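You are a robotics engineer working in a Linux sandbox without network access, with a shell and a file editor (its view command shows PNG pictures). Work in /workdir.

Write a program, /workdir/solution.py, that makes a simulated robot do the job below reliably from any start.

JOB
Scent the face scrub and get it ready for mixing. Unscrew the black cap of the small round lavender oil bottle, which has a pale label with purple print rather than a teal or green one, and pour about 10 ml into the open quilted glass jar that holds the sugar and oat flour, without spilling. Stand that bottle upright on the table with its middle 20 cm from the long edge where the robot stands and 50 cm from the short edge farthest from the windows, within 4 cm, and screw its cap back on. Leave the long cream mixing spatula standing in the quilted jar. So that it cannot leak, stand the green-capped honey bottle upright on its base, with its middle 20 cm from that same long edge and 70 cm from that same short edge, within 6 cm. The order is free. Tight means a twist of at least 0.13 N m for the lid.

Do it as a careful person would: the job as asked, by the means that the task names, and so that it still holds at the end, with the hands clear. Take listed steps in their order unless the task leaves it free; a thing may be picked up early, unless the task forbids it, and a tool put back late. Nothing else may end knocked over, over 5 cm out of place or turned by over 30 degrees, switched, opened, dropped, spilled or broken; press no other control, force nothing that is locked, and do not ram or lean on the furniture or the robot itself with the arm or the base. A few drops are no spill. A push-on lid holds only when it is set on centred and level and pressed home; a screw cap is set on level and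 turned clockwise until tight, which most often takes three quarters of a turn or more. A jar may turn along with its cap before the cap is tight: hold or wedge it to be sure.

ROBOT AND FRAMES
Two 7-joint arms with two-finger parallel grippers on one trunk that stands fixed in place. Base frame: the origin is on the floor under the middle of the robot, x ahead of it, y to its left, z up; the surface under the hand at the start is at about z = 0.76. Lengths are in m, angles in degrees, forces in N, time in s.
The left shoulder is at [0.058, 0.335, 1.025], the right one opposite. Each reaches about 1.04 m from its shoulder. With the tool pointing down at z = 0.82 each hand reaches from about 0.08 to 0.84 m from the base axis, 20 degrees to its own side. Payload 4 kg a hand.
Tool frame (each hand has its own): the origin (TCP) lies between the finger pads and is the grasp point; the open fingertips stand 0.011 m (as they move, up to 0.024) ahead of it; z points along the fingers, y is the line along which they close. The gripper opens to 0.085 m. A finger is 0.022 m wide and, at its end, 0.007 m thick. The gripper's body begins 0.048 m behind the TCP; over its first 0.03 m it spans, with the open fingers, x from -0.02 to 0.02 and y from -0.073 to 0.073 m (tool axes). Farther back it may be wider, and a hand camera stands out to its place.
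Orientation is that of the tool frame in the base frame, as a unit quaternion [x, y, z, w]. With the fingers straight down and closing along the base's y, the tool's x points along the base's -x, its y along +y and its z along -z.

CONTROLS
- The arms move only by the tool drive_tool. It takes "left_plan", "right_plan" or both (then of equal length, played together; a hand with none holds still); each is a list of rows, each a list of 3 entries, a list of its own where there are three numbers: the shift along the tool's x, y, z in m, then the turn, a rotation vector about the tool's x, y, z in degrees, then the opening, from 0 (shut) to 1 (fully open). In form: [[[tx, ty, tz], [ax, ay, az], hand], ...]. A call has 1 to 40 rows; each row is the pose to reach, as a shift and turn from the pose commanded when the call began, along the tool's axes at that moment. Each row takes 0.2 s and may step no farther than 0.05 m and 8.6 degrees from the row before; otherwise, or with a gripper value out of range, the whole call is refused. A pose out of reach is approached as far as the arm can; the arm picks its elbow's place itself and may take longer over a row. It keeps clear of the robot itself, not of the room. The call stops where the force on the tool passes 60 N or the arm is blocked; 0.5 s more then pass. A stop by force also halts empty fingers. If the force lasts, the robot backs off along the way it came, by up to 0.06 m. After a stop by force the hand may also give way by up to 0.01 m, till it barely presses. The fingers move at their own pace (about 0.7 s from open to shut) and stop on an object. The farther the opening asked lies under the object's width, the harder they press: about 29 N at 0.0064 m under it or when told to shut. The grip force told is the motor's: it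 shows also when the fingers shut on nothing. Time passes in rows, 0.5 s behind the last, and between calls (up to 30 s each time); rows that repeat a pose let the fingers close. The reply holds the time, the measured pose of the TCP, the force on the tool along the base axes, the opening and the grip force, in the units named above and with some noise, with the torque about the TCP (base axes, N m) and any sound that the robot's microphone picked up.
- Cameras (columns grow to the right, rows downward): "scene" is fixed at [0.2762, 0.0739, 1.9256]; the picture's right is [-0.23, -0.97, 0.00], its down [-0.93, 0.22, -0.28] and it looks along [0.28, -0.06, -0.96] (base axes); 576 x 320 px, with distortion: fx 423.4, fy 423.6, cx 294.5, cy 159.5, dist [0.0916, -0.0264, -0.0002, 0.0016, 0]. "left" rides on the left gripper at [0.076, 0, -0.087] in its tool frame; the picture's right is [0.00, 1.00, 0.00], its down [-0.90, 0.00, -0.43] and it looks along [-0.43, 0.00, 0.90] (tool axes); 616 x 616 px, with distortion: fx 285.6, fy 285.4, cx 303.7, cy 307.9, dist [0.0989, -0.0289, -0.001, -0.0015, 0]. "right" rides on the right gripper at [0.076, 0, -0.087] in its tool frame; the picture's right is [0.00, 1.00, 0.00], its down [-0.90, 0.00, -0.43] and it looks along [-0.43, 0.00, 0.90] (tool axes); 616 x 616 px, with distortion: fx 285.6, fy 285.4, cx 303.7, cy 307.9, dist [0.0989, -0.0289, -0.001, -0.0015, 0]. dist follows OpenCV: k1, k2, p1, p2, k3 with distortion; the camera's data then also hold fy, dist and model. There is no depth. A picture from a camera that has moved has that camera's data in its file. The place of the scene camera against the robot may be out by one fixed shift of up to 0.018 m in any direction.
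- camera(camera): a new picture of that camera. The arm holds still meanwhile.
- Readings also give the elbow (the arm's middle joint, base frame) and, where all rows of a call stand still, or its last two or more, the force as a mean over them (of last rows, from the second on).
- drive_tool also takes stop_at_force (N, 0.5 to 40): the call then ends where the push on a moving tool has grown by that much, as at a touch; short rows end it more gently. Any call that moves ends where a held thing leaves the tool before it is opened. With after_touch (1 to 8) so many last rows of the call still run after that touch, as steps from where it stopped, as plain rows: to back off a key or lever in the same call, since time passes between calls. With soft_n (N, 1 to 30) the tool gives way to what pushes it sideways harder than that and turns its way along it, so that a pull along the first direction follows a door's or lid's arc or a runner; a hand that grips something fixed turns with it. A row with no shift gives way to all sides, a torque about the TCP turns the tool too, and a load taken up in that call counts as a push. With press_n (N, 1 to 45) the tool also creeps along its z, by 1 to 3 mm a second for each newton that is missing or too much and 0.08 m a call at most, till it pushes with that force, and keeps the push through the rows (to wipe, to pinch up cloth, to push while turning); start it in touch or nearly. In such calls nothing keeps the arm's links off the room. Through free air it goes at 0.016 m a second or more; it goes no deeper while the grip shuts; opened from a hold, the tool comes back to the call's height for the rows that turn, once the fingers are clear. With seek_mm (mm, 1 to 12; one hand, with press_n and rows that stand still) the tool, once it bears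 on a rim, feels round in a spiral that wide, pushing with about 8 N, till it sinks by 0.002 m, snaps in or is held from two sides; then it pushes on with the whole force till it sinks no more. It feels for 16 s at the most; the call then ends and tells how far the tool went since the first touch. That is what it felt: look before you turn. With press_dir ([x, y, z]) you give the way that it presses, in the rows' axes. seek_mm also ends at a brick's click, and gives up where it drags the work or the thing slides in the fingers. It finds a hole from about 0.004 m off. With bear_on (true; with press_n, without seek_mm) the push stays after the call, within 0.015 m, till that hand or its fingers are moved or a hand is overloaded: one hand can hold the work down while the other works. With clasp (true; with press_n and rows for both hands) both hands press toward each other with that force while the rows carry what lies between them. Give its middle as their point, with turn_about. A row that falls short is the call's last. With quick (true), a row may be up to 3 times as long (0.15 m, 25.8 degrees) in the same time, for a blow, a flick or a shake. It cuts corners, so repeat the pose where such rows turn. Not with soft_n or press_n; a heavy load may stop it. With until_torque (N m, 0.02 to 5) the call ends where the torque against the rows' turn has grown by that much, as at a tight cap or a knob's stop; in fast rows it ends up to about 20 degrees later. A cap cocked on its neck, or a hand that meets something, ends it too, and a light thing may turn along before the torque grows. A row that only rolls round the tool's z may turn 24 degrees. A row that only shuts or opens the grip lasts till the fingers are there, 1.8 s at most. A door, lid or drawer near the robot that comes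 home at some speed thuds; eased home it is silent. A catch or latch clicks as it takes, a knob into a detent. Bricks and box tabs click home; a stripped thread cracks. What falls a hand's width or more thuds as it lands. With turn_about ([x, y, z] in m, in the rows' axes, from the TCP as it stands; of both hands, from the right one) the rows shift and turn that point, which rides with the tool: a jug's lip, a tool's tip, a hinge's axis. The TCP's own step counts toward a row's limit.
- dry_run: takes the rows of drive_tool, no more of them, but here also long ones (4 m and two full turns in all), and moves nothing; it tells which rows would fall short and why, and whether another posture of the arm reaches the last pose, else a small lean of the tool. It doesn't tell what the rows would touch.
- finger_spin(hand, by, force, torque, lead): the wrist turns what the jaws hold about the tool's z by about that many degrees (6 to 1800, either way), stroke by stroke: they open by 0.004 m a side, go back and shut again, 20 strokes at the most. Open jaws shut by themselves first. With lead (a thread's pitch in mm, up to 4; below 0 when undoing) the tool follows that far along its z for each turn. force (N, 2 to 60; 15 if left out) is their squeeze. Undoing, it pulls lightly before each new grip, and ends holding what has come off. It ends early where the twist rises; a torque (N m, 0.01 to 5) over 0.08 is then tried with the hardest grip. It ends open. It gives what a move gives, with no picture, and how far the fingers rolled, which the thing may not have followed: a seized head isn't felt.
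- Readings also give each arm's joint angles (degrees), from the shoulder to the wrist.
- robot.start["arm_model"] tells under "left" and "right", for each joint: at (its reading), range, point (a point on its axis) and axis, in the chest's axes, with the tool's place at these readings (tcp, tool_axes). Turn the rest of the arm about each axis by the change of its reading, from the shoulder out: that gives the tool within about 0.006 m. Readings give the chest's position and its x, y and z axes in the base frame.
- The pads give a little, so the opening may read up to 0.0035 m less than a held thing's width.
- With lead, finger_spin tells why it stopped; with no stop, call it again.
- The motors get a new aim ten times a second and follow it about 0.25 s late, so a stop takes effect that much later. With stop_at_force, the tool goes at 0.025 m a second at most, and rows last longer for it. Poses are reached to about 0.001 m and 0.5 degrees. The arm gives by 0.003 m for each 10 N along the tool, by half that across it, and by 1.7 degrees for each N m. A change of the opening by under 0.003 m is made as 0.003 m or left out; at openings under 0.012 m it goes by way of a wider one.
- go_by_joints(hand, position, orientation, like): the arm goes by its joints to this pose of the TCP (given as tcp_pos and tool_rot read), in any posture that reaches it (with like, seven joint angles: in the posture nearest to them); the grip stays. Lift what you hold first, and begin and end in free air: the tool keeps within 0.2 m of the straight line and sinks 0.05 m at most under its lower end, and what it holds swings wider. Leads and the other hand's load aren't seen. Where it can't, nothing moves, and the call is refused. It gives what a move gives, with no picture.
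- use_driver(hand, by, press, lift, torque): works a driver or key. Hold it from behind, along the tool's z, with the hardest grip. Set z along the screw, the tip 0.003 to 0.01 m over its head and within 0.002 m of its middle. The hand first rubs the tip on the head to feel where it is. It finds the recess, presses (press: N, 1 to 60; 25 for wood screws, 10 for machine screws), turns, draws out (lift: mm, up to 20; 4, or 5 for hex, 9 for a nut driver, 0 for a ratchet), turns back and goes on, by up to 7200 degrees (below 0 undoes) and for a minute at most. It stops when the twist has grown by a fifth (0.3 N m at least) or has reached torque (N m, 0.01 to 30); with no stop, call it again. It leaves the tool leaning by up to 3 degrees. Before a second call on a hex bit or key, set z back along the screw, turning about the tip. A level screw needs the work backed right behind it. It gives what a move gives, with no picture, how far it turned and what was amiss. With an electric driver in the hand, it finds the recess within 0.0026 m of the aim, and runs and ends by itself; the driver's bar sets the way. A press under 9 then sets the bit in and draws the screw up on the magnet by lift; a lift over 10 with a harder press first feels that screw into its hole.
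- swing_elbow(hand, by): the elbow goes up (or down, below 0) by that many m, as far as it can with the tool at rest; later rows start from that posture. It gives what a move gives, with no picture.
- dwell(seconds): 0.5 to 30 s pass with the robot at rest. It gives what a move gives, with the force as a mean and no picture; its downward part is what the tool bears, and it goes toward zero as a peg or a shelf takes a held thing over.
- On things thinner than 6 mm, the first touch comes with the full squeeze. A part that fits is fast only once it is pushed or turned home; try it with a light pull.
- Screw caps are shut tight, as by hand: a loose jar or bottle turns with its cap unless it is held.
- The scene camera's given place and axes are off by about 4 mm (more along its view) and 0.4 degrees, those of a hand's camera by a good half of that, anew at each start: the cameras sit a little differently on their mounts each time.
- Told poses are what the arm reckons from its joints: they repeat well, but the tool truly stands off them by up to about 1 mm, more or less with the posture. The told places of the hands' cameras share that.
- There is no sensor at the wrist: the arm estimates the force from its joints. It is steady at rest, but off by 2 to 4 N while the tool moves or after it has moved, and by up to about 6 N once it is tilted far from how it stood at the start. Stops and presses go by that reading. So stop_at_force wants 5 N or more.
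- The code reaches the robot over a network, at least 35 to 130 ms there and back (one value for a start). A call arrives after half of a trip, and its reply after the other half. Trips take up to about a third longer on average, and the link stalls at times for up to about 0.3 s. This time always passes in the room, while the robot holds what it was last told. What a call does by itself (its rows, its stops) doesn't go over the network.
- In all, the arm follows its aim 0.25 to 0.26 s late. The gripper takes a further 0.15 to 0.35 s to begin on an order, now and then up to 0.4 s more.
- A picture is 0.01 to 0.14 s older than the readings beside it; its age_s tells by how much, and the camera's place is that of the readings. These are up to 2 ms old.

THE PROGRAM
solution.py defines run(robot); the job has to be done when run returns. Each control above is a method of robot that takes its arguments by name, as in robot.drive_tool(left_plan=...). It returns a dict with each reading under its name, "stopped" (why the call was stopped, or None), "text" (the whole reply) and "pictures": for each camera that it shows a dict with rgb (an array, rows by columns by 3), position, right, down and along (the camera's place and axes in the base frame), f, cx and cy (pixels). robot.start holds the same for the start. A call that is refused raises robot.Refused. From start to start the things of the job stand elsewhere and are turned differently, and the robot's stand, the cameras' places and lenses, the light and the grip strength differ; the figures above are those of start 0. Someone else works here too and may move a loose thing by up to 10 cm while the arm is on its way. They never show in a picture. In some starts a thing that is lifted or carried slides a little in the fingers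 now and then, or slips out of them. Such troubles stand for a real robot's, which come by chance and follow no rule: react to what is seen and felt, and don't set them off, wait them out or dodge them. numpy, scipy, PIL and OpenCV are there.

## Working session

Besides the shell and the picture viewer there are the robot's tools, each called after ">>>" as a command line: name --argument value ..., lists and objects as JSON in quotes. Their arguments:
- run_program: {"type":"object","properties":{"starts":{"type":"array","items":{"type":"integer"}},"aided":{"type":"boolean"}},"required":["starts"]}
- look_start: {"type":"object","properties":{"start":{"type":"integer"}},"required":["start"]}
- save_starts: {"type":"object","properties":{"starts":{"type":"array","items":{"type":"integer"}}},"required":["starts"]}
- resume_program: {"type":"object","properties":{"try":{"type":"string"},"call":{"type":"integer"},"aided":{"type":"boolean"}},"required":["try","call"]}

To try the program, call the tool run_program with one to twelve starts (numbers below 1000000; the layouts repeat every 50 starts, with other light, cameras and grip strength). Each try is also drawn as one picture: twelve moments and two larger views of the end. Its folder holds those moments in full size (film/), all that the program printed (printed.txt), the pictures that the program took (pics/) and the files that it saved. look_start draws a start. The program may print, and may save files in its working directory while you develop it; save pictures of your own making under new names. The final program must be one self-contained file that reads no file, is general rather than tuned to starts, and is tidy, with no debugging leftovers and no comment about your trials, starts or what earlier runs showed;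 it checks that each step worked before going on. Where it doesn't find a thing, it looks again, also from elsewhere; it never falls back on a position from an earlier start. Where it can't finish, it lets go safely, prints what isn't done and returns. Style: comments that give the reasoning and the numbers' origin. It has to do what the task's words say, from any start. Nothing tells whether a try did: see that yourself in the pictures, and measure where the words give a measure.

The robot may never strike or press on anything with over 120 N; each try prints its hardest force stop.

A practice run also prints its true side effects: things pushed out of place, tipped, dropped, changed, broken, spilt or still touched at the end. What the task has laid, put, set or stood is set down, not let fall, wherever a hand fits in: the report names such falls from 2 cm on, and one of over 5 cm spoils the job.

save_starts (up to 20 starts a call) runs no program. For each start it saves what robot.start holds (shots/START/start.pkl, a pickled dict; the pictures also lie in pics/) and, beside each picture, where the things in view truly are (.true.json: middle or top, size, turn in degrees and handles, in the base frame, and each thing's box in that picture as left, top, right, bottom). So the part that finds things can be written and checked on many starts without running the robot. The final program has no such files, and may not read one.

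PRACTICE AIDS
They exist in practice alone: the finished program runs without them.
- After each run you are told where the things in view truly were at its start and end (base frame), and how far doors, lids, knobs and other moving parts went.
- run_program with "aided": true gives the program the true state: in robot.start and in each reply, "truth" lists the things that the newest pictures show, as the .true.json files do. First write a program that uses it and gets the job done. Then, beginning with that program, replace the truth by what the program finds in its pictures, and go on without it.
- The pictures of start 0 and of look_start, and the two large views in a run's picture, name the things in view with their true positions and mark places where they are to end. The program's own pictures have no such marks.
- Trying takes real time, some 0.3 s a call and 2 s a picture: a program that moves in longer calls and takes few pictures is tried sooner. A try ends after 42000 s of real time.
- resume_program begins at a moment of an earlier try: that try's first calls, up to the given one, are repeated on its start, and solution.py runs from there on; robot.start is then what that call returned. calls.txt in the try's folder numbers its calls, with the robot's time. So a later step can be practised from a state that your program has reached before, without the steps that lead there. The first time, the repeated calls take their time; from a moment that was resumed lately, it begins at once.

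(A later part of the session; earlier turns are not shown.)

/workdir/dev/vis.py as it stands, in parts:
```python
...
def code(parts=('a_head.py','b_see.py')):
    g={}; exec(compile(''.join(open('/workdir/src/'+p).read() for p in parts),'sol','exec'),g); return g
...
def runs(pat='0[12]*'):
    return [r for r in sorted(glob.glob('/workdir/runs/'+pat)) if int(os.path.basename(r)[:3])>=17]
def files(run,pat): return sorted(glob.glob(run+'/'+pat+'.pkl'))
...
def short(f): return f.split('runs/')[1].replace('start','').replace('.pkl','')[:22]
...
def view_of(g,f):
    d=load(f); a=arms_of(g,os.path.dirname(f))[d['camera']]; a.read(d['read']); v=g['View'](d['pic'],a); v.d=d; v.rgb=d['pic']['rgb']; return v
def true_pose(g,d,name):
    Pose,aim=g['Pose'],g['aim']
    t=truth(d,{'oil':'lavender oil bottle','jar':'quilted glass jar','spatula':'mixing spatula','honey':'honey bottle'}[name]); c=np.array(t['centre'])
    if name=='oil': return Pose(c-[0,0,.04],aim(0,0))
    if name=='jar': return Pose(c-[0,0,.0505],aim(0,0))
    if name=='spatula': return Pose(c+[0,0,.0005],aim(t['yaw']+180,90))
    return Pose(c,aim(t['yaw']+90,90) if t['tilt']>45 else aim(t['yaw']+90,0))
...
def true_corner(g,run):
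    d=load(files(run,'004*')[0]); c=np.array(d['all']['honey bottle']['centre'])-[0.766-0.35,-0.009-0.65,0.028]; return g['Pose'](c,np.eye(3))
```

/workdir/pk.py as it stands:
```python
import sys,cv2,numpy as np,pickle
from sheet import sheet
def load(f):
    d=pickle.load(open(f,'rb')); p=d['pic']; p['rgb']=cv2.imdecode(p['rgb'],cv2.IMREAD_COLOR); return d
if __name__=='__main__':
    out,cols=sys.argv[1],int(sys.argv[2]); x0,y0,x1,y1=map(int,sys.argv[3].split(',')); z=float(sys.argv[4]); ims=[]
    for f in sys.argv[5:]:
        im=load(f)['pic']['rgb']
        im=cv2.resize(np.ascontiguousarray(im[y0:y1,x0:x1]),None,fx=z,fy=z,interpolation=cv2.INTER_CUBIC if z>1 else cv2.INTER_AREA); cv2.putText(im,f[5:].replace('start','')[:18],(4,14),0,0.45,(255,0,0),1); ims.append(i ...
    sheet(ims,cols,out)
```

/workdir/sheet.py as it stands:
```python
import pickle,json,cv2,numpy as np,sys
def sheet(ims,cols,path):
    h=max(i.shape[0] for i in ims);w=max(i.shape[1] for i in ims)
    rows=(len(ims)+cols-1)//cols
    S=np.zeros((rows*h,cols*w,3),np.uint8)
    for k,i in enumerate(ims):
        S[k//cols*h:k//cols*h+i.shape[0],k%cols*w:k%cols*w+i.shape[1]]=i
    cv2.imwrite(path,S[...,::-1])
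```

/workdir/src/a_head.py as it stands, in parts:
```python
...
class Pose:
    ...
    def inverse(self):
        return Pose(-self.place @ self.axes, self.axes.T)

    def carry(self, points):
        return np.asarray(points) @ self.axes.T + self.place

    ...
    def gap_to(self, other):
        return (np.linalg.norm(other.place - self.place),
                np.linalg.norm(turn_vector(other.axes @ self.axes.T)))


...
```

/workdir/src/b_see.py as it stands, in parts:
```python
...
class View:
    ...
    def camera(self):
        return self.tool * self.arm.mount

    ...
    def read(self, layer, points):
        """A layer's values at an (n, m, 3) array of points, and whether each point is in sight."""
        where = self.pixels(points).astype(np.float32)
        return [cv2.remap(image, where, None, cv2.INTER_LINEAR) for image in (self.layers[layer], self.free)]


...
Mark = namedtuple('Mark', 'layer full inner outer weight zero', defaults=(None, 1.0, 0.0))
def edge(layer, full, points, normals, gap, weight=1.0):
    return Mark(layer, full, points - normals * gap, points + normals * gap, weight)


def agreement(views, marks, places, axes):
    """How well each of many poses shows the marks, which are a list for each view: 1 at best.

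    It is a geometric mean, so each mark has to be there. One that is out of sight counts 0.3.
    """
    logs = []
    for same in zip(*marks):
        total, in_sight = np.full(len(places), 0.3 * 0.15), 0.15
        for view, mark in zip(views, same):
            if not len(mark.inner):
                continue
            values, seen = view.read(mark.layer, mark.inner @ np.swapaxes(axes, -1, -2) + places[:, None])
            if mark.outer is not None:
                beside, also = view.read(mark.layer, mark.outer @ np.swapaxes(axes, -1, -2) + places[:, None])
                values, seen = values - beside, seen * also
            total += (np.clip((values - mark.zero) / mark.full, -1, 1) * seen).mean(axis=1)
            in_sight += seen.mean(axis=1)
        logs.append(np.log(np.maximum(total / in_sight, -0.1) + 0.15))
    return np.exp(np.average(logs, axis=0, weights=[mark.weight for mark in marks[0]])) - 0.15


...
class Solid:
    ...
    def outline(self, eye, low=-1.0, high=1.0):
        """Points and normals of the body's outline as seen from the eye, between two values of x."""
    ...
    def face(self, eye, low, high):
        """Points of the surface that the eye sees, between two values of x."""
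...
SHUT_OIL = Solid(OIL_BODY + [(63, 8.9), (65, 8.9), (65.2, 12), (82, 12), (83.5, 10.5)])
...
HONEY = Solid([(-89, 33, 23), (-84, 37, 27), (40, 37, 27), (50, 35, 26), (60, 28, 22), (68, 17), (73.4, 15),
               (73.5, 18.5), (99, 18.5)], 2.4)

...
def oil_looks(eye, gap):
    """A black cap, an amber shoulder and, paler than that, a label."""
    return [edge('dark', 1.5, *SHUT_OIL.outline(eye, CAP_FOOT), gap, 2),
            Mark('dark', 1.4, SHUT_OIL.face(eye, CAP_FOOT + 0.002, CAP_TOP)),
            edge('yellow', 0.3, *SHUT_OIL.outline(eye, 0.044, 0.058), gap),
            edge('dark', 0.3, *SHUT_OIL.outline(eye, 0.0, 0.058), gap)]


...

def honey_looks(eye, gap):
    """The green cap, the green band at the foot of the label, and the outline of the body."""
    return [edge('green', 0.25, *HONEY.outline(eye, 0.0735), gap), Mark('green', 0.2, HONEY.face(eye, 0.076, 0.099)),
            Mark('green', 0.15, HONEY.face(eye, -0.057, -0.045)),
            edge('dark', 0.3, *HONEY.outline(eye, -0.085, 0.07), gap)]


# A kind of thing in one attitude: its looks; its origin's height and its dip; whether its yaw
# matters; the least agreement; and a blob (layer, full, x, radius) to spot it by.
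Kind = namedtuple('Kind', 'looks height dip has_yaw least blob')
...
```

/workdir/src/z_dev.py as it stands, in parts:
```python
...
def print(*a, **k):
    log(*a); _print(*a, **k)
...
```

View /workdir/v/a.png

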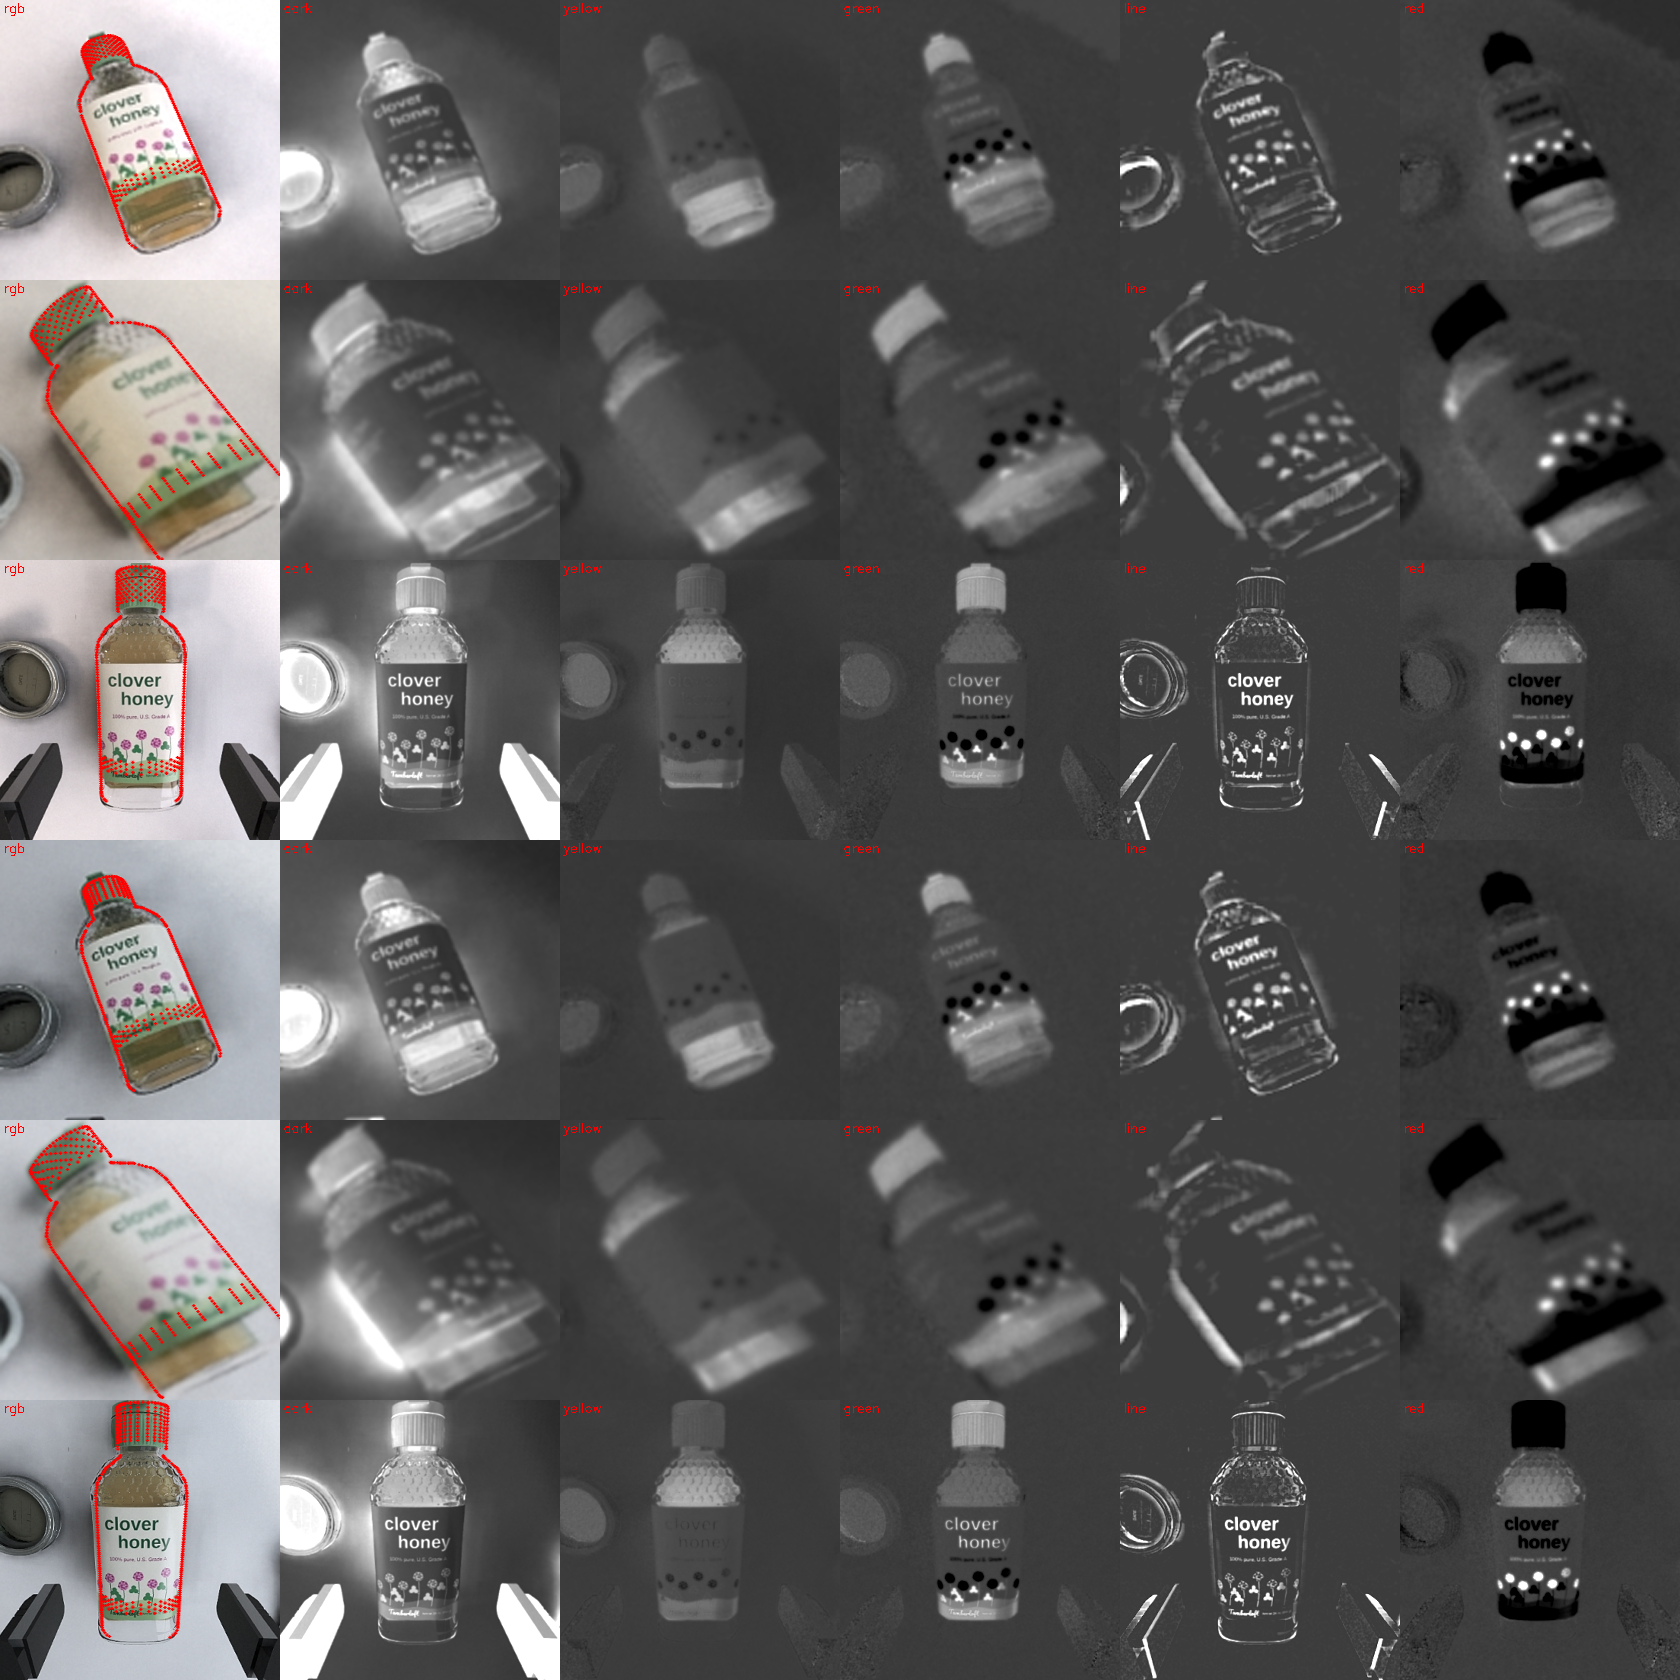

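```bash
cd /workdir; python - <<'E'
s=open('src/b_see.py').read()
i=s.index('def honey_looks'); j=s.index('# A kind of thing')
s=s[:i]+'''def honey_looks(eye, gap):
    """The green cap, the cream label and the green band at its foot."""
    return [edge('red', -0.2, *HONEY.outline(eye, 0.0735), gap), Mark('green', 0.2, HONEY.face(eye, 0.076, 0.099)),
            edge('yellow', 0.08, *HONEY.outline(eye, -0.06, 0.035), gap),
            Mark('green', -0.1, HONEY.face(eye, -0.03, 0.03), zero=0.2),
            Mark('red', -0.15, HONEY.face(eye, -0.062, -0.049))]


'''+s[j:]
s=s.replace("(73.5, 18.5), (99, 18.5)], 2.4)","(73.5, 18.5), (99, 18.5)], 2.2)")
open('src/b_see.py','w').write(s)
E
export OMP_NUM_THREADS=1; (R='0[12][890]*' python -m dev.tfind honey '00[1-4]*' > v/1.txt &  R='020*' python -m dev.tfind honey '007*' near > v/2.txt; R='020*' python -m dev.tfind spatula '006*' near >> v/2.txt;  wait); cat v/1.txt v/2.txt
```

```text
018_1/001_outlook_r    true 0.68 e[ 1.9 -2.5] a0.0 | false 0.49@[397, 626],178 0.44@[32, 8],162 1.0s
018_3/001_outlook_r    true 0.74 e[-1.  -0.9] a0.2 | false 0.54@[386, 627],176 0.45@[26, 32],179 1.2s
019_4/001_outlook_r    true 0.76 e[-1.   1.8] a1.0 | false 0.57@[390, 632],176 0.57@[390, 632],176 1.2s
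019_5/001_outlook_r    true 0.73 e[2.2 0.2] a0.0 | false 0.47@[390, 637],176 0.46@[34, 11],163 1.0s
019_6/001_outlook_r    true 0.74 e[ 2.3 -0.4] a1.5 | false 0.62@[395, 627],170 0.57@[395, 631],176 1.1s
019_7/001_outlook_r    true 0.73 e[-0.2  3.9] a0.9 | false 0.48@[27, 36],179 0.47@[383, 623],172 1.1s
019_8/001_outlook_r    true 0.69 e[ 0.2 -0.6] a0.4 | false 0.50@[384, 631],179 0.45@[406, 564],117 1.0s
019_9/001_outlook_r    true 0.71 e[1.4 0.7] a0.3 | false 0.59@[380, 629],177 0.59@[382, 629],177 1.0s
020_0/001_outlook_r    true 0.71 e[0.5 1.3] a0.3 | false 0.48@[394, 620],176 0.39@[25, 34],179 0.9s
020_10/001_outlook_r   true 0.72 e[0.7 3.5] a0.1 | false 0.55@[389, 624],179 0.55@[388, 624],179 1.1s
020_11/001_outlook_r   true 0.71 e[0.8 1. ] a0.5 | false 0.60@[390, 625],179 0.60@[390, 625],179 1.1s
020_12/001_outlook_r   true 0.74 e[0.8 0.9] a0.5 | false 0.51@[379, 627],169 0.47@[30, 17],165 1.0s
020_13/001_outlook_r   true 0.71 e[1.7 0.9] a0.8 | false 0.68@[382, 633],167 0.66@[382, 633],167 1.1s
020_14/001_outlook_r   true 0.74 e[1.6 2.1] a0.5 | false 0.55@[384, 631],176 0.52@[405, 640],168 1.0s
020_15/001_outlook_r   true 0.73 e[-0.5  0.7] a0.5 | false 0.54@[387, 642],175 0.44@[29, 16],165 1.1s
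020_16/001_outlook_r   true 0.64 e[0.5 1.2] a0.8 | false 0.57@[386, 615],179 0.57@[386, 615],178 1.1s
020_4/001_outlook_r    true 0.76 e[-1.   1.8] a1.0 | false 0.57@[390, 632],176 0.57@[390, 632],176 1.2s
020_6/001_outlook_r    true 0.75 e[ 1.8 -0.8] a1.2 | false 0.63@[395, 627],170 0.58@[394, 630],176 1.1s
020_7/001_outlook_r    true 0.72 e[-0.4  3.8] a0.8 | false 0.48@[26, 36],179 0.47@[382, 623],172 1.1s
020_9/001_outlook_r    true 0.71 e[0.6 0.4] a0.3 | false 0.57@[381, 629],176 0.57@[382, 628],176 1.0s
020_0/007_hover_over_r true 0.76 e[ 0.6 -0.7] a0.5 | false 0.59@[27, 8],166 0.50@[24, 17],169 0.2s
020_10/007_hover_over_ true 0.74 e[-0.3  2.8] a0.3 | false 0.56@[28, 8],170 0.50@[21, 20],168 0.3s
020_11/007_hover_over_ true 0.74 e[-0.9 -0. ] a0.4 | false 0.56@[21, 24],175 0.54@[29, 5],169 0.3s
020_12/007_hover_over_ true 0.75 e[-0.  -0.6] a0.3 | false 0.57@[25, 8],166 0.42@[-144, 12],50 0.2s
020_13/007_hover_over_ true 0.76 e[-0.3 -1.2] a0.2 | false 0.56@[24, 6],166 0.39@[-141, 13],53 0.3s
020_14/007_hover_over_ true 0.75 e[1.4 0.7] a0.2 | false 0.59@[27, 9],166 0.51@[23, 18],169 0.3s
020_15/007_hover_over_ true 0.72 e[-1.1 -0.6] a0.2 | false 0.55@[15, 24],173 0.48@[-75, -116],64 0.3s
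020_16/007_hover_over_ true 0.69 e[-2.1 -2.4] a0.3 | false 0.55@[22, 4],168 0.40@[-142, 47],74 0.2s
020_4/007_hover_over_r true 0.78 e[-0.7  1.7] a0.2 | false 0.56@[27, 7],169 0.51@[21, 20],169 0.3s
020_6/007_hover_over_r true 0.76 e[ 0.2 -1.5] a0.7 | false 0.57@[26, 6],166 0.40@[-159, 1],32 0.2s
020_7/007_hover_over_r true 0.73 e[-0.6  0.6] a0.3 | false 0.56@[24, 9],166 0.36@[-153, -62],0 0.2s
020_9/007_hover_over_r true 0.75 e[0.8 0.2] a0.0 | false 0.57@[27, 8],166 0.43@[164, 41],159 0.2s
020_0/006_hover_over_r true 0.91 e[ 0.8 -0.1] a0.1 | false 0.65@[3, 0],177 0.64@[3, 0],177 0.2s
020_10/006_hover_over_ true 0.80 e[-1.8  1.7] a0.2 | false 0.55@[-3, 3],177 0.54@[-3, 3],177 0.2s
020_11/006_hover_over_ true 0.75 e[-2.7 -1.8] a0.3 | false 0.54@[-3, -3],177 0.53@[-3, -3],177 0.2s
020_12/006_hover_over_ true 0.90 e[0.6 0.3] a0.7 | false 0.62@[2, 0],178 0.62@[2, 0],178 0.1s
020_13/006_hover_over_ true 0.70 e[ 0.3 -2.4] a0.3 | false 0.47@[1, -4],177 0.45@[-162, -67],151 0.2s
020_14/006_hover_over_ true 0.64 e[0.5 1.8] a0.2 | false 0.44@[1, 3],177 0.42@[1, 3],178 0.2s
020_15/006_hover_over_ true 0.83 e[0.2 1.2] a0.1 | false 0.57@[0, -1],177 0.56@[1, -1],177 0.2s
020_16/006_hover_over_ true 0.86 e[ 0.2 -0. ] a0.4 | false 0.60@[1, -1],178 0.57@[2, 0],177 0.2s
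020_4/006_hover_over_r true 0.82 e[-0.1  1.3] a0.5 | false 0.55@[1, -1],178 0.54@[1, 0],178 0.2s
020_6/006_hover_over_r true 0.82 e[-1.  -1.5] a0.2 | false 0.56@[0, -3],177 0.55@[0, -3],177 0.2s
020_7/006_hover_over_r true 0.83 e[-0.1  1.5] a0.3 | false 0.57@[1, 3],177 0.57@[1, 3],177 0.1s
020_9/006_hover_over_r true 0.81 e[-0.1  1.5] a0.1 | false 0.58@[0, 2],177 0.57@[-1, 2],177 0.2s
```

```bash
cd /workdir; cat > dev/parts.py <<'E'
from dev.vis import *
g=code(); name=sys.argv[1]; K=g['KINDS'][name][0]
def parts(V,P,gap=0.002):
    M=[K.looks(P.inverse().carry(v.camera.place),gap) for v in V]
    return np.round([g['agreement'](V,[[m[k]] for m in M],P.place[None],P.axes[None])[0] for k in range(len(M[0]))],2)
for r in sys.argv[3:]:
    r='/workdir/runs/'+r
    V=[view_of(g,f) for f in files(r,sys.argv[2])]; T=true_pose(g,V[0].d,name); C=true_corner(g,r); last=None
    for s,P in g['sightings'](V,K,C)[:5]:
        if last is None or last.gap_to(P)[0]>0.01: print(short(r+'/'),'%.2f'%s,parts(V,P),((P.place-T.place)*1000).round(),round(P.gap_to(T)[1]))
        last=P
E
python -m dev.parts honey '00[1-4]*' 020_start13 020_start6 020_start16;  python -m dev.parts honey '007*' 020_start0; python -m dev.parts oil '00[1-5]*' 020_start13 020_start6 020_start16
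```

```text
020_13/ 0.71 [0.69 0.89 0.34 0.96 0.88] [2. 1. 0.] 1
020_13/ 0.68 [0.8  0.84 0.53 0.86 0.4 ] [382. 633.   0.] 168
020_6/ 0.75 [0.7  0.89 0.4  0.96 0.9 ] [ 2. -1.  0.] 1
020_6/ 0.63 [0.75 0.81 0.57 0.85 0.3 ] [395. 627.   0.] 170
020_6/ 0.47 [0.23 0.7  0.24 0.95 0.5 ] [31. 14.  0.] 165
020_16/ 0.64 [0.51 0.82 0.31 0.96 0.79] [1. 1. 0.] 1
020_16/ 0.57 [0.65 0.85 0.39 0.86 0.3 ] [386. 615.   0.] 179
020_16/ 0.49 [0.44 0.81 0.32 0.79 0.3 ] [406. 625.   0.] 178
020_16/ 0.46 [0.24 0.82 0.24 0.95 0.38] [31. 10.  0.] 163
020_0/ 0.76 [0.86 0.9  0.43 0.88 0.83] [ 0. -1.  0.] 0
020_0/ 0.59 [0.54 0.81 0.33 0.87 0.54] [27.  8.  0.] 166
020_0/ 0.44 [0.64 0.88 0.12 0.56 0.3 ] [163.  65.   0.] 176
020_0/ 0.41 [0.29 0.7  0.21 0.77 0.3 ] [-158.    4.    0.] 33
020_13/ 0.61 [0.71 0.81 0.56 0.36] [-36.  70.   0.] 0
020_13/ 0.61 [0.56 0.73 0.51 0.69] [-122.  307.    0.] 0
020_13/ 0.56 [0.66 0.8  0.56 0.24] [-0. -0.  0.] 0
020_13/ 0.37 [0.3  0.59 0.29 0.45] [256. 309.   0.] 0
020_13/ 0.37 [0.37 0.88 0.15 0.31] [-58. -78.   0.] 0
020_6/ 0.63 [0.76 0.84 0.49 0.4 ] [-33.  69.   0.] 0
020_6/ 0.62 [0.58 0.8  0.46 0.74] [-116.  309.    0.] 0
020_6/ 0.56 [0.72 0.84 0.5  0.22] [ 2. -2.  0.] 0
020_6/ 0.38 [0.3  0.61 0.27 0.49] [267. 311.   0.] 0
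020_6/ 0.32 [0.33 0.82 0.08 0.32] [-79. -60.   0.] 0
020_16/ 0.62 [0.54 0.74 0.61 0.67] [-121.  305.    0.] 0
020_16/ 0.58 [0.66 0.78 0.51 0.38] [-38.  67.   0.] 0
020_16/ 0.56 [0.61 0.81 0.55 0.3 ] [-3. -3.  0.] 0
020_16/ 0.35 [0.25 0.57 0.3  0.47] [256. 304.   0.] 0
```

```bash
cd /workdir; python - <<'E'
s=open('src/b_see.py').read()
s=s.replace("total, in_sight = np.full(len(places), 0.3 * 0.15), 0.15","total, in_sight = np.zeros(len(places)), 0.1")
s=s.replace("It is a geometric mean, so each mark has to be there. One that is out of sight counts 0.3.","It is a geometric mean, so each mark has to be there, and at least a part of it in sight.")
s=s.replace("edge('dark', 0.3, *SHUT_OIL.outline(eye, 0.0, 0.058), gap)]","edge('yellow', 0.1, *SHUT_OIL.outline(eye, 0.0, 0.044), gap, 0.5)]")
open('src/b_see.py','w').write(s)
E
cat > t.py <<'E'
from dev.vis import *
g=code(); K=g['KINDS']['oil'][0]; S=g['SHUT_OIL']
for r in runs('020*'):
    V=[view_of(g,f) for f in files(r,'00[1-5]*')]; T=true_pose(g,V[0].d,'oil'); C=true_corner(g,r); done=[]
    out=[]
    for s,P in g['sightings'](V[:4],K,C):
        if any(P.gap_to(o)[0]<0.02 for o in done): continue
        done.append(P)
        if len(done)>4: break
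        o='%.2f@%s'%(s,((P.place-T.place)[:2]*1000).round().astype(int))
        for v in V[3:5]:
            pts=P.carry(S.face(P.inverse().carry(v.camera.place),0.006,0.04))[None]
            red,seen=v.read('red',pts); gr,_=v.read('green',pts); k=seen>0.9
            if k.sum()>20 and s>0.4: o+=' [r%.2f g%.2f]'%(np.percentile(red[k],15),np.percentile(gr[k],5))
        out.append(o)
    print(short(r+'/'),' | '.join(out))
E
export OMP_NUM_THREADS=1; (R='020*' python -m dev.tfind honey '00[1-4]*' > v/1.txt & python t.py; wait); cat v/1.txt
```

```text
020_0/ 0.59@[-1 -1] [r0.05 g-0.06] [r0.04 g-0.07] | 0.57@[-119  310] [r-0.31 g0.01] | 0.41@[-37  70] [r-0.15 g-0.00] [r-0.14 g-0.01] | 0.38@[-84 -71]
020_10/ 0.59@[-2  2] [r0.03 g-0.04] [r0.03 g-0.07] | 0.51@[-120  311] [r-0.28 g0.01] | 0.43@[-37  71] [r-0.15 g0.01] [r-0.15 g0.01] | 0.35@[-81 -68]
020_11/ 0.63@[-119  311] [r-0.34 g0.02] | 0.56@[0 2] [r0.04 g-0.05] [r0.04 g-0.08] | 0.48@[-35  71] [r-0.18 g0.02] [r-0.17 g0.01] | 0.36@[-82 -71]
020_12/ 0.59@[-119  310] [r-0.37 g0.00] | 0.54@[-1  1] [r0.03 g-0.05] [r0.03 g-0.07] | 0.50@[-36  70] [r-0.13 g0.01] [r-0.15 g0.00] | 0.29@[-64 -73]
020_13/ 0.56@[-1 -1] [r0.03 g-0.06] [r0.03 g-0.08] | 0.56@[-122  307] [r-0.34 g0.01] | 0.54@[-36  69] [r-0.15 g0.01] [r-0.17 g0.01] | 0.34@[-59 -70]
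020_14/ 0.57@[-1  1] [r0.04 g-0.05] [r0.03 g-0.07] | 0.52@[-120  310] [r-0.35 g0.00] | 0.47@[-36  70] [r-0.13 g0.00] [r-0.16 g0.00] | 0.30@[255 310]
020_15/ 0.58@[-1  0] [r0.04 g-0.05] [r0.03 g-0.06] | 0.55@[-121  309] [r-0.41 g0.00] | 0.51@[-35  70] [r-0.12 g0.00] [r-0.15 g0.00] | 0.40@[-60 -69]
020_16/ 0.59@[-121  305] [r-0.26 g0.00] | 0.58@[-3 -3] [r0.05 g-0.05] [r0.04 g-0.06] | 0.46@[-39  67] [r-0.13 g0.01] [r-0.13 g-0.00] | 0.31@[253 303]
020_4/ 0.62@[0 0] [r0.03 g-0.06] [r0.03 g-0.09] | 0.58@[-119  310] [r-0.42 g0.00] | 0.53@[-35  70] [r-0.17 g0.00] [r-0.18 g0.00] | 0.33@[261 312]
020_6/ 0.60@[ 2 -1] [r0.03 g-0.08] [r0.02 g-0.07] | 0.59@[-116  309] [r-0.40 g-0.01] | 0.54@[-33  68] [r-0.17 g-0.01] [r-0.19 g0.01] | 0.32@[265 310]
020_7/ 0.61@[-121  311] [r-0.29 g-0.00] | 0.57@[-2  3] [r0.06 g-0.04] [r0.05 g-0.07] | 0.47@[-38  72] [r-0.11 g0.00] [r-0.11 g-0.00] | 0.33@[250 309]
020_9/ 0.54@[-120  309] [r-0.34 g0.01] | 0.52@[-2  0] [r0.03 g-0.05] [r0.03 g-0.07] | 0.48@[-37  70] [r-0.15 g0.01] [r-0.17 g0.01] | 0.32@[-76 -75]
020_0/001_outlook_r    true 0.70 e[0.5 1.3] a0.3 | false 0.38@[25, 34],179 0.38@[25, 33],179 1.4s
020_10/001_outlook_r   true 0.71 e[0.7 3.5] a0.1 | false 0.46@[33, 13],164 0.45@[30, 21],165 1.3s
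020_11/001_outlook_r   true 0.70 e[0.8 1. ] a0.5 | false 0.45@[378, 618],178 0.45@[390, 625],179 1.3s
020_12/001_outlook_r   true 0.74 e[0.8 0.9] a0.5 | false 0.48@[379, 627],169 0.46@[31, 17],165 1.2s
020_13/001_outlook_r   true 0.71 e[1.7 0.9] a0.8 | false 0.65@[382, 633],167 0.64@[382, 633],167 1.4s
020_14/001_outlook_r   true 0.74 e[1.6 2.1] a0.5 | false 0.45@[27, 35],179 0.43@[30, 19],164 1.2s
020_15/001_outlook_r   true 0.72 e[-0.5  0.7] a0.5 | false 0.42@[29, 16],165 0.40@[387, 642],175 1.3s
020_16/001_outlook_r   true 0.63 e[0.5 1.2] a0.8 | false 0.45@[31, 10],163 0.44@[23, 32],179 1.3s
020_4/001_outlook_r    true 0.75 e[-1.   1.8] a1.0 | false 0.51@[383, 623],171 0.48@[381, 626],177 1.5s
020_6/001_outlook_r    true 0.74 e[ 1.8 -0.8] a1.2 | false 0.53@[394, 626],169 0.52@[394, 627],169 1.2s
020_7/001_outlook_r    true 0.72 e[-0.4  3.8] a0.8 | false 0.47@[26, 36],179 0.44@[381, 623],172 1.1s
020_9/001_outlook_r    true 0.71 e[0.6 0.4] a0.3 | false 0.45@[30, 17],164 0.44@[34, 10],163 1.1s
```

```bash
cd /workdir; python - <<'E'
s=open('src/b_see.py').read()
s=s.replace("""            Mark('red', -0.15, HONEY.face(eye, -0.062, -0.049))]""","""            Mark('red', -0.15, HONEY.face(eye, -0.062, -0.049), weight=2),
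            Mark('dark', 0.3, HONEY.face(eye, 0.042, 0.07))]""")
s=s.replace('"""The green cap, the cream label and the green band at its foot."""','"""The green cap, the cream label, the green band at its foot and the darker shoulder."""')
open('src/b_see.py','w').write(s)
E
export OMP_NUM_THREADS=1; (R='020*' python -m dev.tfind honey '00[1-4]*' > v/1.txt & R='020*' python -m dev.tfind honey '007*' near | cut -c1-90;  R='020*' python -m dev.tfind oil '00[89]*' near | cut -c1-90; wait); cut -c1-90 v/1.txt
```

```text
020_0/007_hover_over_r true 0.78 e[ 0.4 -0.8] a0.5 | false 0.59@[27, 8],166 0.59@[27, 8],1
020_10/007_hover_over_ true 0.75 e[-0.3  2.8] a0.3 | false 0.56@[25, 10],167 0.53@[19, 26]
020_11/007_hover_over_ true 0.76 e[-1.3 -0.2] a0.4 | false 0.55@[26, 8],166 0.52@[20, 24],
020_12/007_hover_over_ true 0.77 e[-0.5 -0.5] a0.3 | false 0.52@[24, 8],166 0.46@[21, 17],
020_13/007_hover_over_ true 0.78 e[ 0.1 -1.1] a0.2 | false 0.50@[18, 26],180 0.30@[-34, 56
020_14/007_hover_over_ true 0.77 e[1.6 0.6] a0.0 | false 0.58@[27, 9],167 0.48@[23, 18],16
020_15/007_hover_over_ true 0.74 e[-1.  -1.4] a0.1 | false 0.51@[15, 24],173 0.45@[19, 15]
020_16/007_hover_over_ true 0.72 e[-2.1 -2.4] a0.3 | false 0.55@[22, 4],168 0.26@[2, -66],
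020_4/007_hover_over_r true 0.80 e[-0.7  1.7] a0.0 | false 0.57@[25, 10],166 0.48@[21, 20]
020_6/007_hover_over_r true 0.78 e[-0.1 -1.9] a0.2 | false 0.57@[26, 6],166 0.31@[-21, 52]
020_7/007_hover_over_r true 0.75 e[-0.6  0.6] a0.3 | false 0.53@[24, 9],166 0.44@[21, 18],
020_9/007_hover_over_r true 0.77 e[ 0.1 -0.1] a0.0 | false 0.57@[27, 8],166 0.57@[26, 8],1
020_0/008_hover_over_l true 0.51 e[ 3.2 -2. ] a0.0 | false 0.60@[-34, 67],0 0.53@[-68, -78
020_0/009_take_l       true 0.65 e[ 0.8 -1.2] a0.0 | false 0.22@[136, 54],0 0.22@[-27, -11
020_11/008_hover_over_ true 0.64 e[3.4 0.2] a0.0 | false 0.71@[-32, 68],0 0.71@[-32, 68],0
020_11/009_take_l      true 0.73 e[ 2.4 -0.4] a0.0 | false 0.28@[122, 40],0 0.28@[-8, 50],
020_12/008_hover_over_ true 0.60 e[2.4 0. ] a0.0 | false 0.64@[-34, 69],0 0.64@[-33, 69],0
020_12/009_take_l      true 0.69 e[1.6 0. ] a0.0 | false 0.34@[-4, 47],0 0.34@[-4, 47],0 0
020_13/008_hover_over_ true 0.64 e[ 3.  -0.8] a0.0 | false 0.72@[-33, 68],0 0.72@[-32, 68]
020_13/009_take_l      true 0.77 e[ 1.6 -1.2] a0.0 | false 0.47@[-27, 63],0 0.40@[-20, 57]
020_14/008_hover_over_ true 0.59 e[2.8 0.8] a0.0 | false 0.67@[-33, 69],0 0.67@[-33, 69],0
020_14/009_take_l      true 0.71 e[1.4 0.8] a0.0 | false 0.28@[-16, 60],0 0.28@[-16, 60],0
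020_15/008_hover_over_ true 0.62 e[0.6 0. ] a0.0 | false 0.70@[-35, 70],0 0.70@[-35, 70],0
020_15/009_hover_over_ true 0.63 e[1.2 0.8] a0.0 | false 0.69@[-34, 70],0 0.69@[-35, 69],0
020_16/008_hover_over_ true 0.64 e[ 0.2 -1.2] a0.0 | false 0.66@[-35, 68],0 0.66@[-35, 68]
020_16/009_take_l      true 0.74 e[-0.4 -1.2] a0.0 | false 0.35@[-5, 44],0 0.27@[120, 40],
020_4/008_hover_over_l true 0.65 e[2.  0.8] a0.0 | false 0.72@[-34, 70],0 0.72@[-34, 70],0
020_4/009_take_l       true 0.77 e[1.4 0.2] a0.0 | false 0.35@[-4, 48],0 0.31@[-15, 58],0 
020_6/008_hover_over_l true 0.66 e[ 3.6 -0.8] a0.0 | false 0.72@[-32, 68],0 0.72@[-32, 68]
020_6/009_take_l       true 0.77 e[ 2.6 -1.2] a0.0 | false 0.38@[-6, 48],0 0.38@[-6, 48],0
020_7/008_hover_over_l true 0.61 e[2.  1.2] a0.0 | false 0.66@[-35, 70],0 0.66@[-35, 70],0
020_7/009_take_l       true 0.68 e[1.8 1.6] a0.0 | false 0.38@[-5, 48],0 0.28@[122, 42],0 
020_9/008_hover_over_l true 0.62 e[3.4 0.8] a0.0 | false 0.68@[-33, 70],0 0.67@[-32, 70],0
020_9/009_take_l       true 0.76 e[2.  1.6] a0.0 | false 0.37@[-4, 49],0 0.37@[-4, 49],0 0
020_0/001_outlook_r    true 0.75 e[0.3 1.5] a0.2 | false 0.41@[22, 32],179 0.41@[369, 316]
020_10/001_outlook_r   true 0.77 e[0.7 3.5] a0.1 | false 0.48@[32, 13],163 0.45@[29, 21],1
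020_11/001_outlook_r   true 0.76 e[0.8 0.4] a0.3 | false 0.46@[368, 313],77 0.45@[24, 31],
020_12/001_outlook_r   true 0.79 e[0.8 0.6] a0.2 | false 0.50@[379, 327],62 0.49@[27, 32],
020_13/001_outlook_r   true 0.76 e[2.  0.1] a0.3 | false 0.62@[381, 639],172 0.61@[383, 62
020_14/001_outlook_r   true 0.79 e[1.6 2.1] a0.0 | false 0.48@[26, 34],178 0.44@[30, 18],1
020_15/001_outlook_r   true 0.77 e[-0.2  0.9] a0.5 | false 0.44@[24, 33],179 0.44@[25, 33]
020_16/001_outlook_r   true 0.69 e[0.5 0.3] a0.3 | false 0.47@[29, 9],162 0.46@[22, 32],17
020_4/001_outlook_r    true 0.80 e[-1.   1.8] a1.0 | false 0.51@[383, 622],172 0.49@[30, 1
020_6/001_outlook_r    true 0.79 e[ 2.1 -0.8] a1.2 | false 0.48@[390, 625],169 0.46@[26, 2
020_7/001_outlook_r    true 0.77 e[0.1 3.2] a0.3 | false 0.49@[25, 36],179 0.44@[29, 23],1
020_9/001_outlook_r    true 0.76 e[1.4 0.7] a0.3 | false 0.49@[378, 324],64 0.46@[32, 10],
```

```bash
cd /workdir; cat runs/020_start4/log.txt | grep pic | cut -c1-170 | sed -n '8,31p'; python pk.py v/a.png 4 0,0,616,616 0.75 runs/020_start4/01[2-9]*.pkl runs/020_start4/02[0-3]*.pkl
```

```text
#34 pic 008_hover_over_l lav[0.735,0.315,0.8] y-80 t0 qui[0.895,-0.016,0.811] y180 t0 mix[0.53,-0.178,0.762] y110 t0 hon[0.716,0.041,0.788] y-66 t90
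#37 pic 009_take_l lav[0.735,0.315,0.8] y-80 t0 qui[0.895,-0.016,0.811] y180 t0 mix[0.53,-0.178,0.762] y110 t0 hon[0.716,0.041,0.788] y-66 t90
#40 pic 010_carry_l lav[0.735,0.315,0.932] y-80 t0 qui[0.895,-0.016,0.811] y180 t0 mix[0.53,-0.178,0.762] y110 t0 hon[0.716,0.041,0.788] y-66 t90 lid[0.736,0.315,0.966] y
#42 pic 011_carry_l lav[0.52,0.082,0.932] y-99 t1 qui[0.895,-0.016,0.811] y180 t0 mix[0.53,-0.178,0.762] y110 t0 hon[0.716,0.041,0.788] y-66 t90 lid[0.52,0.081,0.966] y-9
#44 pic 012_carry_l lav[0.521,0.08,0.926] y-99 t0 qui[0.895,-0.016,0.811] y180 t0 mix[0.53,-0.178,0.762] y110 t0 hon[0.716,0.041,0.788] y-66 t90 lid[0.521,0.08,0.96] y-99
#46 pic 013_open_oil_r lav[0.521,0.08,0.926] y-99 t0 qui[0.895,-0.016,0.811] y180 t0 mix[0.53,-0.178,0.762] y110 t0 hon[0.716,0.041,0.788] y-66 t90 lid[0.521,0.08,0.961] 
#51 pic 014_open_oil_r lav[0.521,0.08,0.926] y-99 t0 qui[0.895,-0.016,0.811] y180 t0 mix[0.53,-0.178,0.762] y110 t0 hon[0.716,0.041,0.788] y-66 t90 lid[0.52,0.08,0.961] y
#52 pic 015_open_oil_l lav[0.521,0.08,0.926] y-99 t0 qui[0.895,-0.016,0.811] y180 t0 mix[0.53,-0.178,0.762] y110 t0 hon[0.716,0.041,0.788] y-66 t90 lid[0.521,0.08,0.961] 
#55 pic 016_open_oil_r lav[0.521,0.08,0.926] y-98 t0 qui[0.895,-0.016,0.811] y180 t0 mix[0.53,-0.178,0.762] y110 t0 hon[0.716,0.041,0.788] y-66 t90 lid[0.52,0.08,0.96] y-
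#58 pic 017_open_oil_r lav[0.52,0.08,0.927] y-98 t0 qui[0.895,-0.016,0.811] y180 t0 mix[0.53,-0.178,0.762] y110 t0 hon[0.716,0.041,0.788] y-66 t90 lid[0.52,0.08,1.011] y-
#59 pic 018_open_oil_l lav[0.52,0.08,0.927] y-98 t0 qui[0.895,-0.016,0.811] y180 t0 mix[0.53,-0.178,0.762] y110 t0 hon[0.716,0.041,0.788] y-66 t90 lid[0.52,0.08,1.011] y-
#64 pic 019_inspect_r lav[0.494,0.014,0.953] y-92 t20 qui[0.895,-0.016,0.811] y180 t0 mix[0.53,-0.178,0.762] y110 t0 hon[0.716,0.041,0.788] y-66 t90 lid[0.522,0.36,1.059]
#67 pic 020_inspect_r lav[0.508,0.006,0.946] y-96 t44 qui[0.895,-0.016,0.811] y180 t0 mix[0.53,-0.178,0.762] y110 t0 hon[0.716,0.041,0.788] y-66 t90 lid[0.522,0.36,1.059]
#70 pic 021_inspect_r lav[0.492,0.006,0.925] y-98 t0 qui[0.895,-0.016,0.811] y180 t0 mix[0.53,-0.178,0.762] y110 t0 hon[0.716,0.041,0.788] y-66 t90 lid[0.522,0.36,1.059] 
#73 pic 022_inspect_r lav[0.493,0.009,0.954] y-98 t8 qui[0.895,-0.016,0.811] y180 t0 mix[0.53,-0.178,0.762] y110 t0 hon[0.716,0.041,0.788] y-66 t90 lid[0.522,0.36,1.059] 
#75 pic 023_pour_r lav[0.798,0.003,0.955] y-147 t12 qui[0.895,-0.016,0.811] y180 t0 mix[0.53,-0.178,0.762] y110 t0 hon[0.716,0.041,0.788] y-66 t90 lid[0.522,0.359,1.06] y
#77 pic 024_pour_r lav[0.876,0.014,0.934] y-150 t44 qui[0.895,-0.016,0.811] y180 t0 mix[0.53,-0.178,0.762] y110 t0 hon[0.716,0.041,0.788] y-66 t90 lid[0.522,0.359,1.06] y
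#79 pic 025_pour_r lav[0.876,0.015,0.899] y-150 t44 qui[0.895,-0.016,0.811] y180 t0 mix[0.53,-0.178,0.762] y110 t0 hon[0.716,0.041,0.788] y-66 t90 lid[0.522,0.359,1.06] y
#82 pic 026_pour_r lav[0.88,0.023,0.881] y-158 t83 qui[0.895,-0.016,0.811] y180 t0 mix[0.53,-0.178,0.762] y110 t0 hon[0.716,0.041,0.788] y-66 t90 lid[0.522,0.359,1.06] y8
#84 pic 027_pour_r lav[0.798,0.002,0.957] y-147 t12 qui[0.895,-0.016,0.811] y180 t0 mix[0.53,-0.178,0.762] y110 t0 hon[0.716,0.041,0.788] y-66 t90 lid[0.522,0.359,1.06] y
#88 pic 028_inspect_r lav[0.494,0.013,0.952] y-92 t20 qui[0.895,-0.016,0.811] y180 t0 mix[0.53,-0.178,0.762] y110 t0 hon[0.716,0.041,0.788] y-66 t90 lid[0.522,0.359,1.06]
#91 pic 029_inspect_r lav[0.509,0.007,0.946] y-96 t44 qui[0.895,-0.016,0.811] y180 t0 mix[0.53,-0.178,0.762] y110 t0 hon[0.716,0.041,0.788] y-66 t90 lid[0.522,0.359,1.06]
#94 pic 030_inspect_r lav[0.493,0.005,0.925] y-98 t0 qui[0.895,-0.016,0.811] y180 t0 mix[0.53,-0.178,0.762] y110 t0 hon[0.716,0.041,0.788] y-66 t90 lid[0.522,0.359,1.06] 
#97 pic 031_inspect_r lav[0.493,0.008,0.955] y-98 t8 qui[0.895,-0.016,0.811] y180 t0 mix[0.53,-0.178,0.762] y110 t0 hon[0.716,0.041,0.788] y-66 t90 lid[0.522,0.359,1.06] 
```

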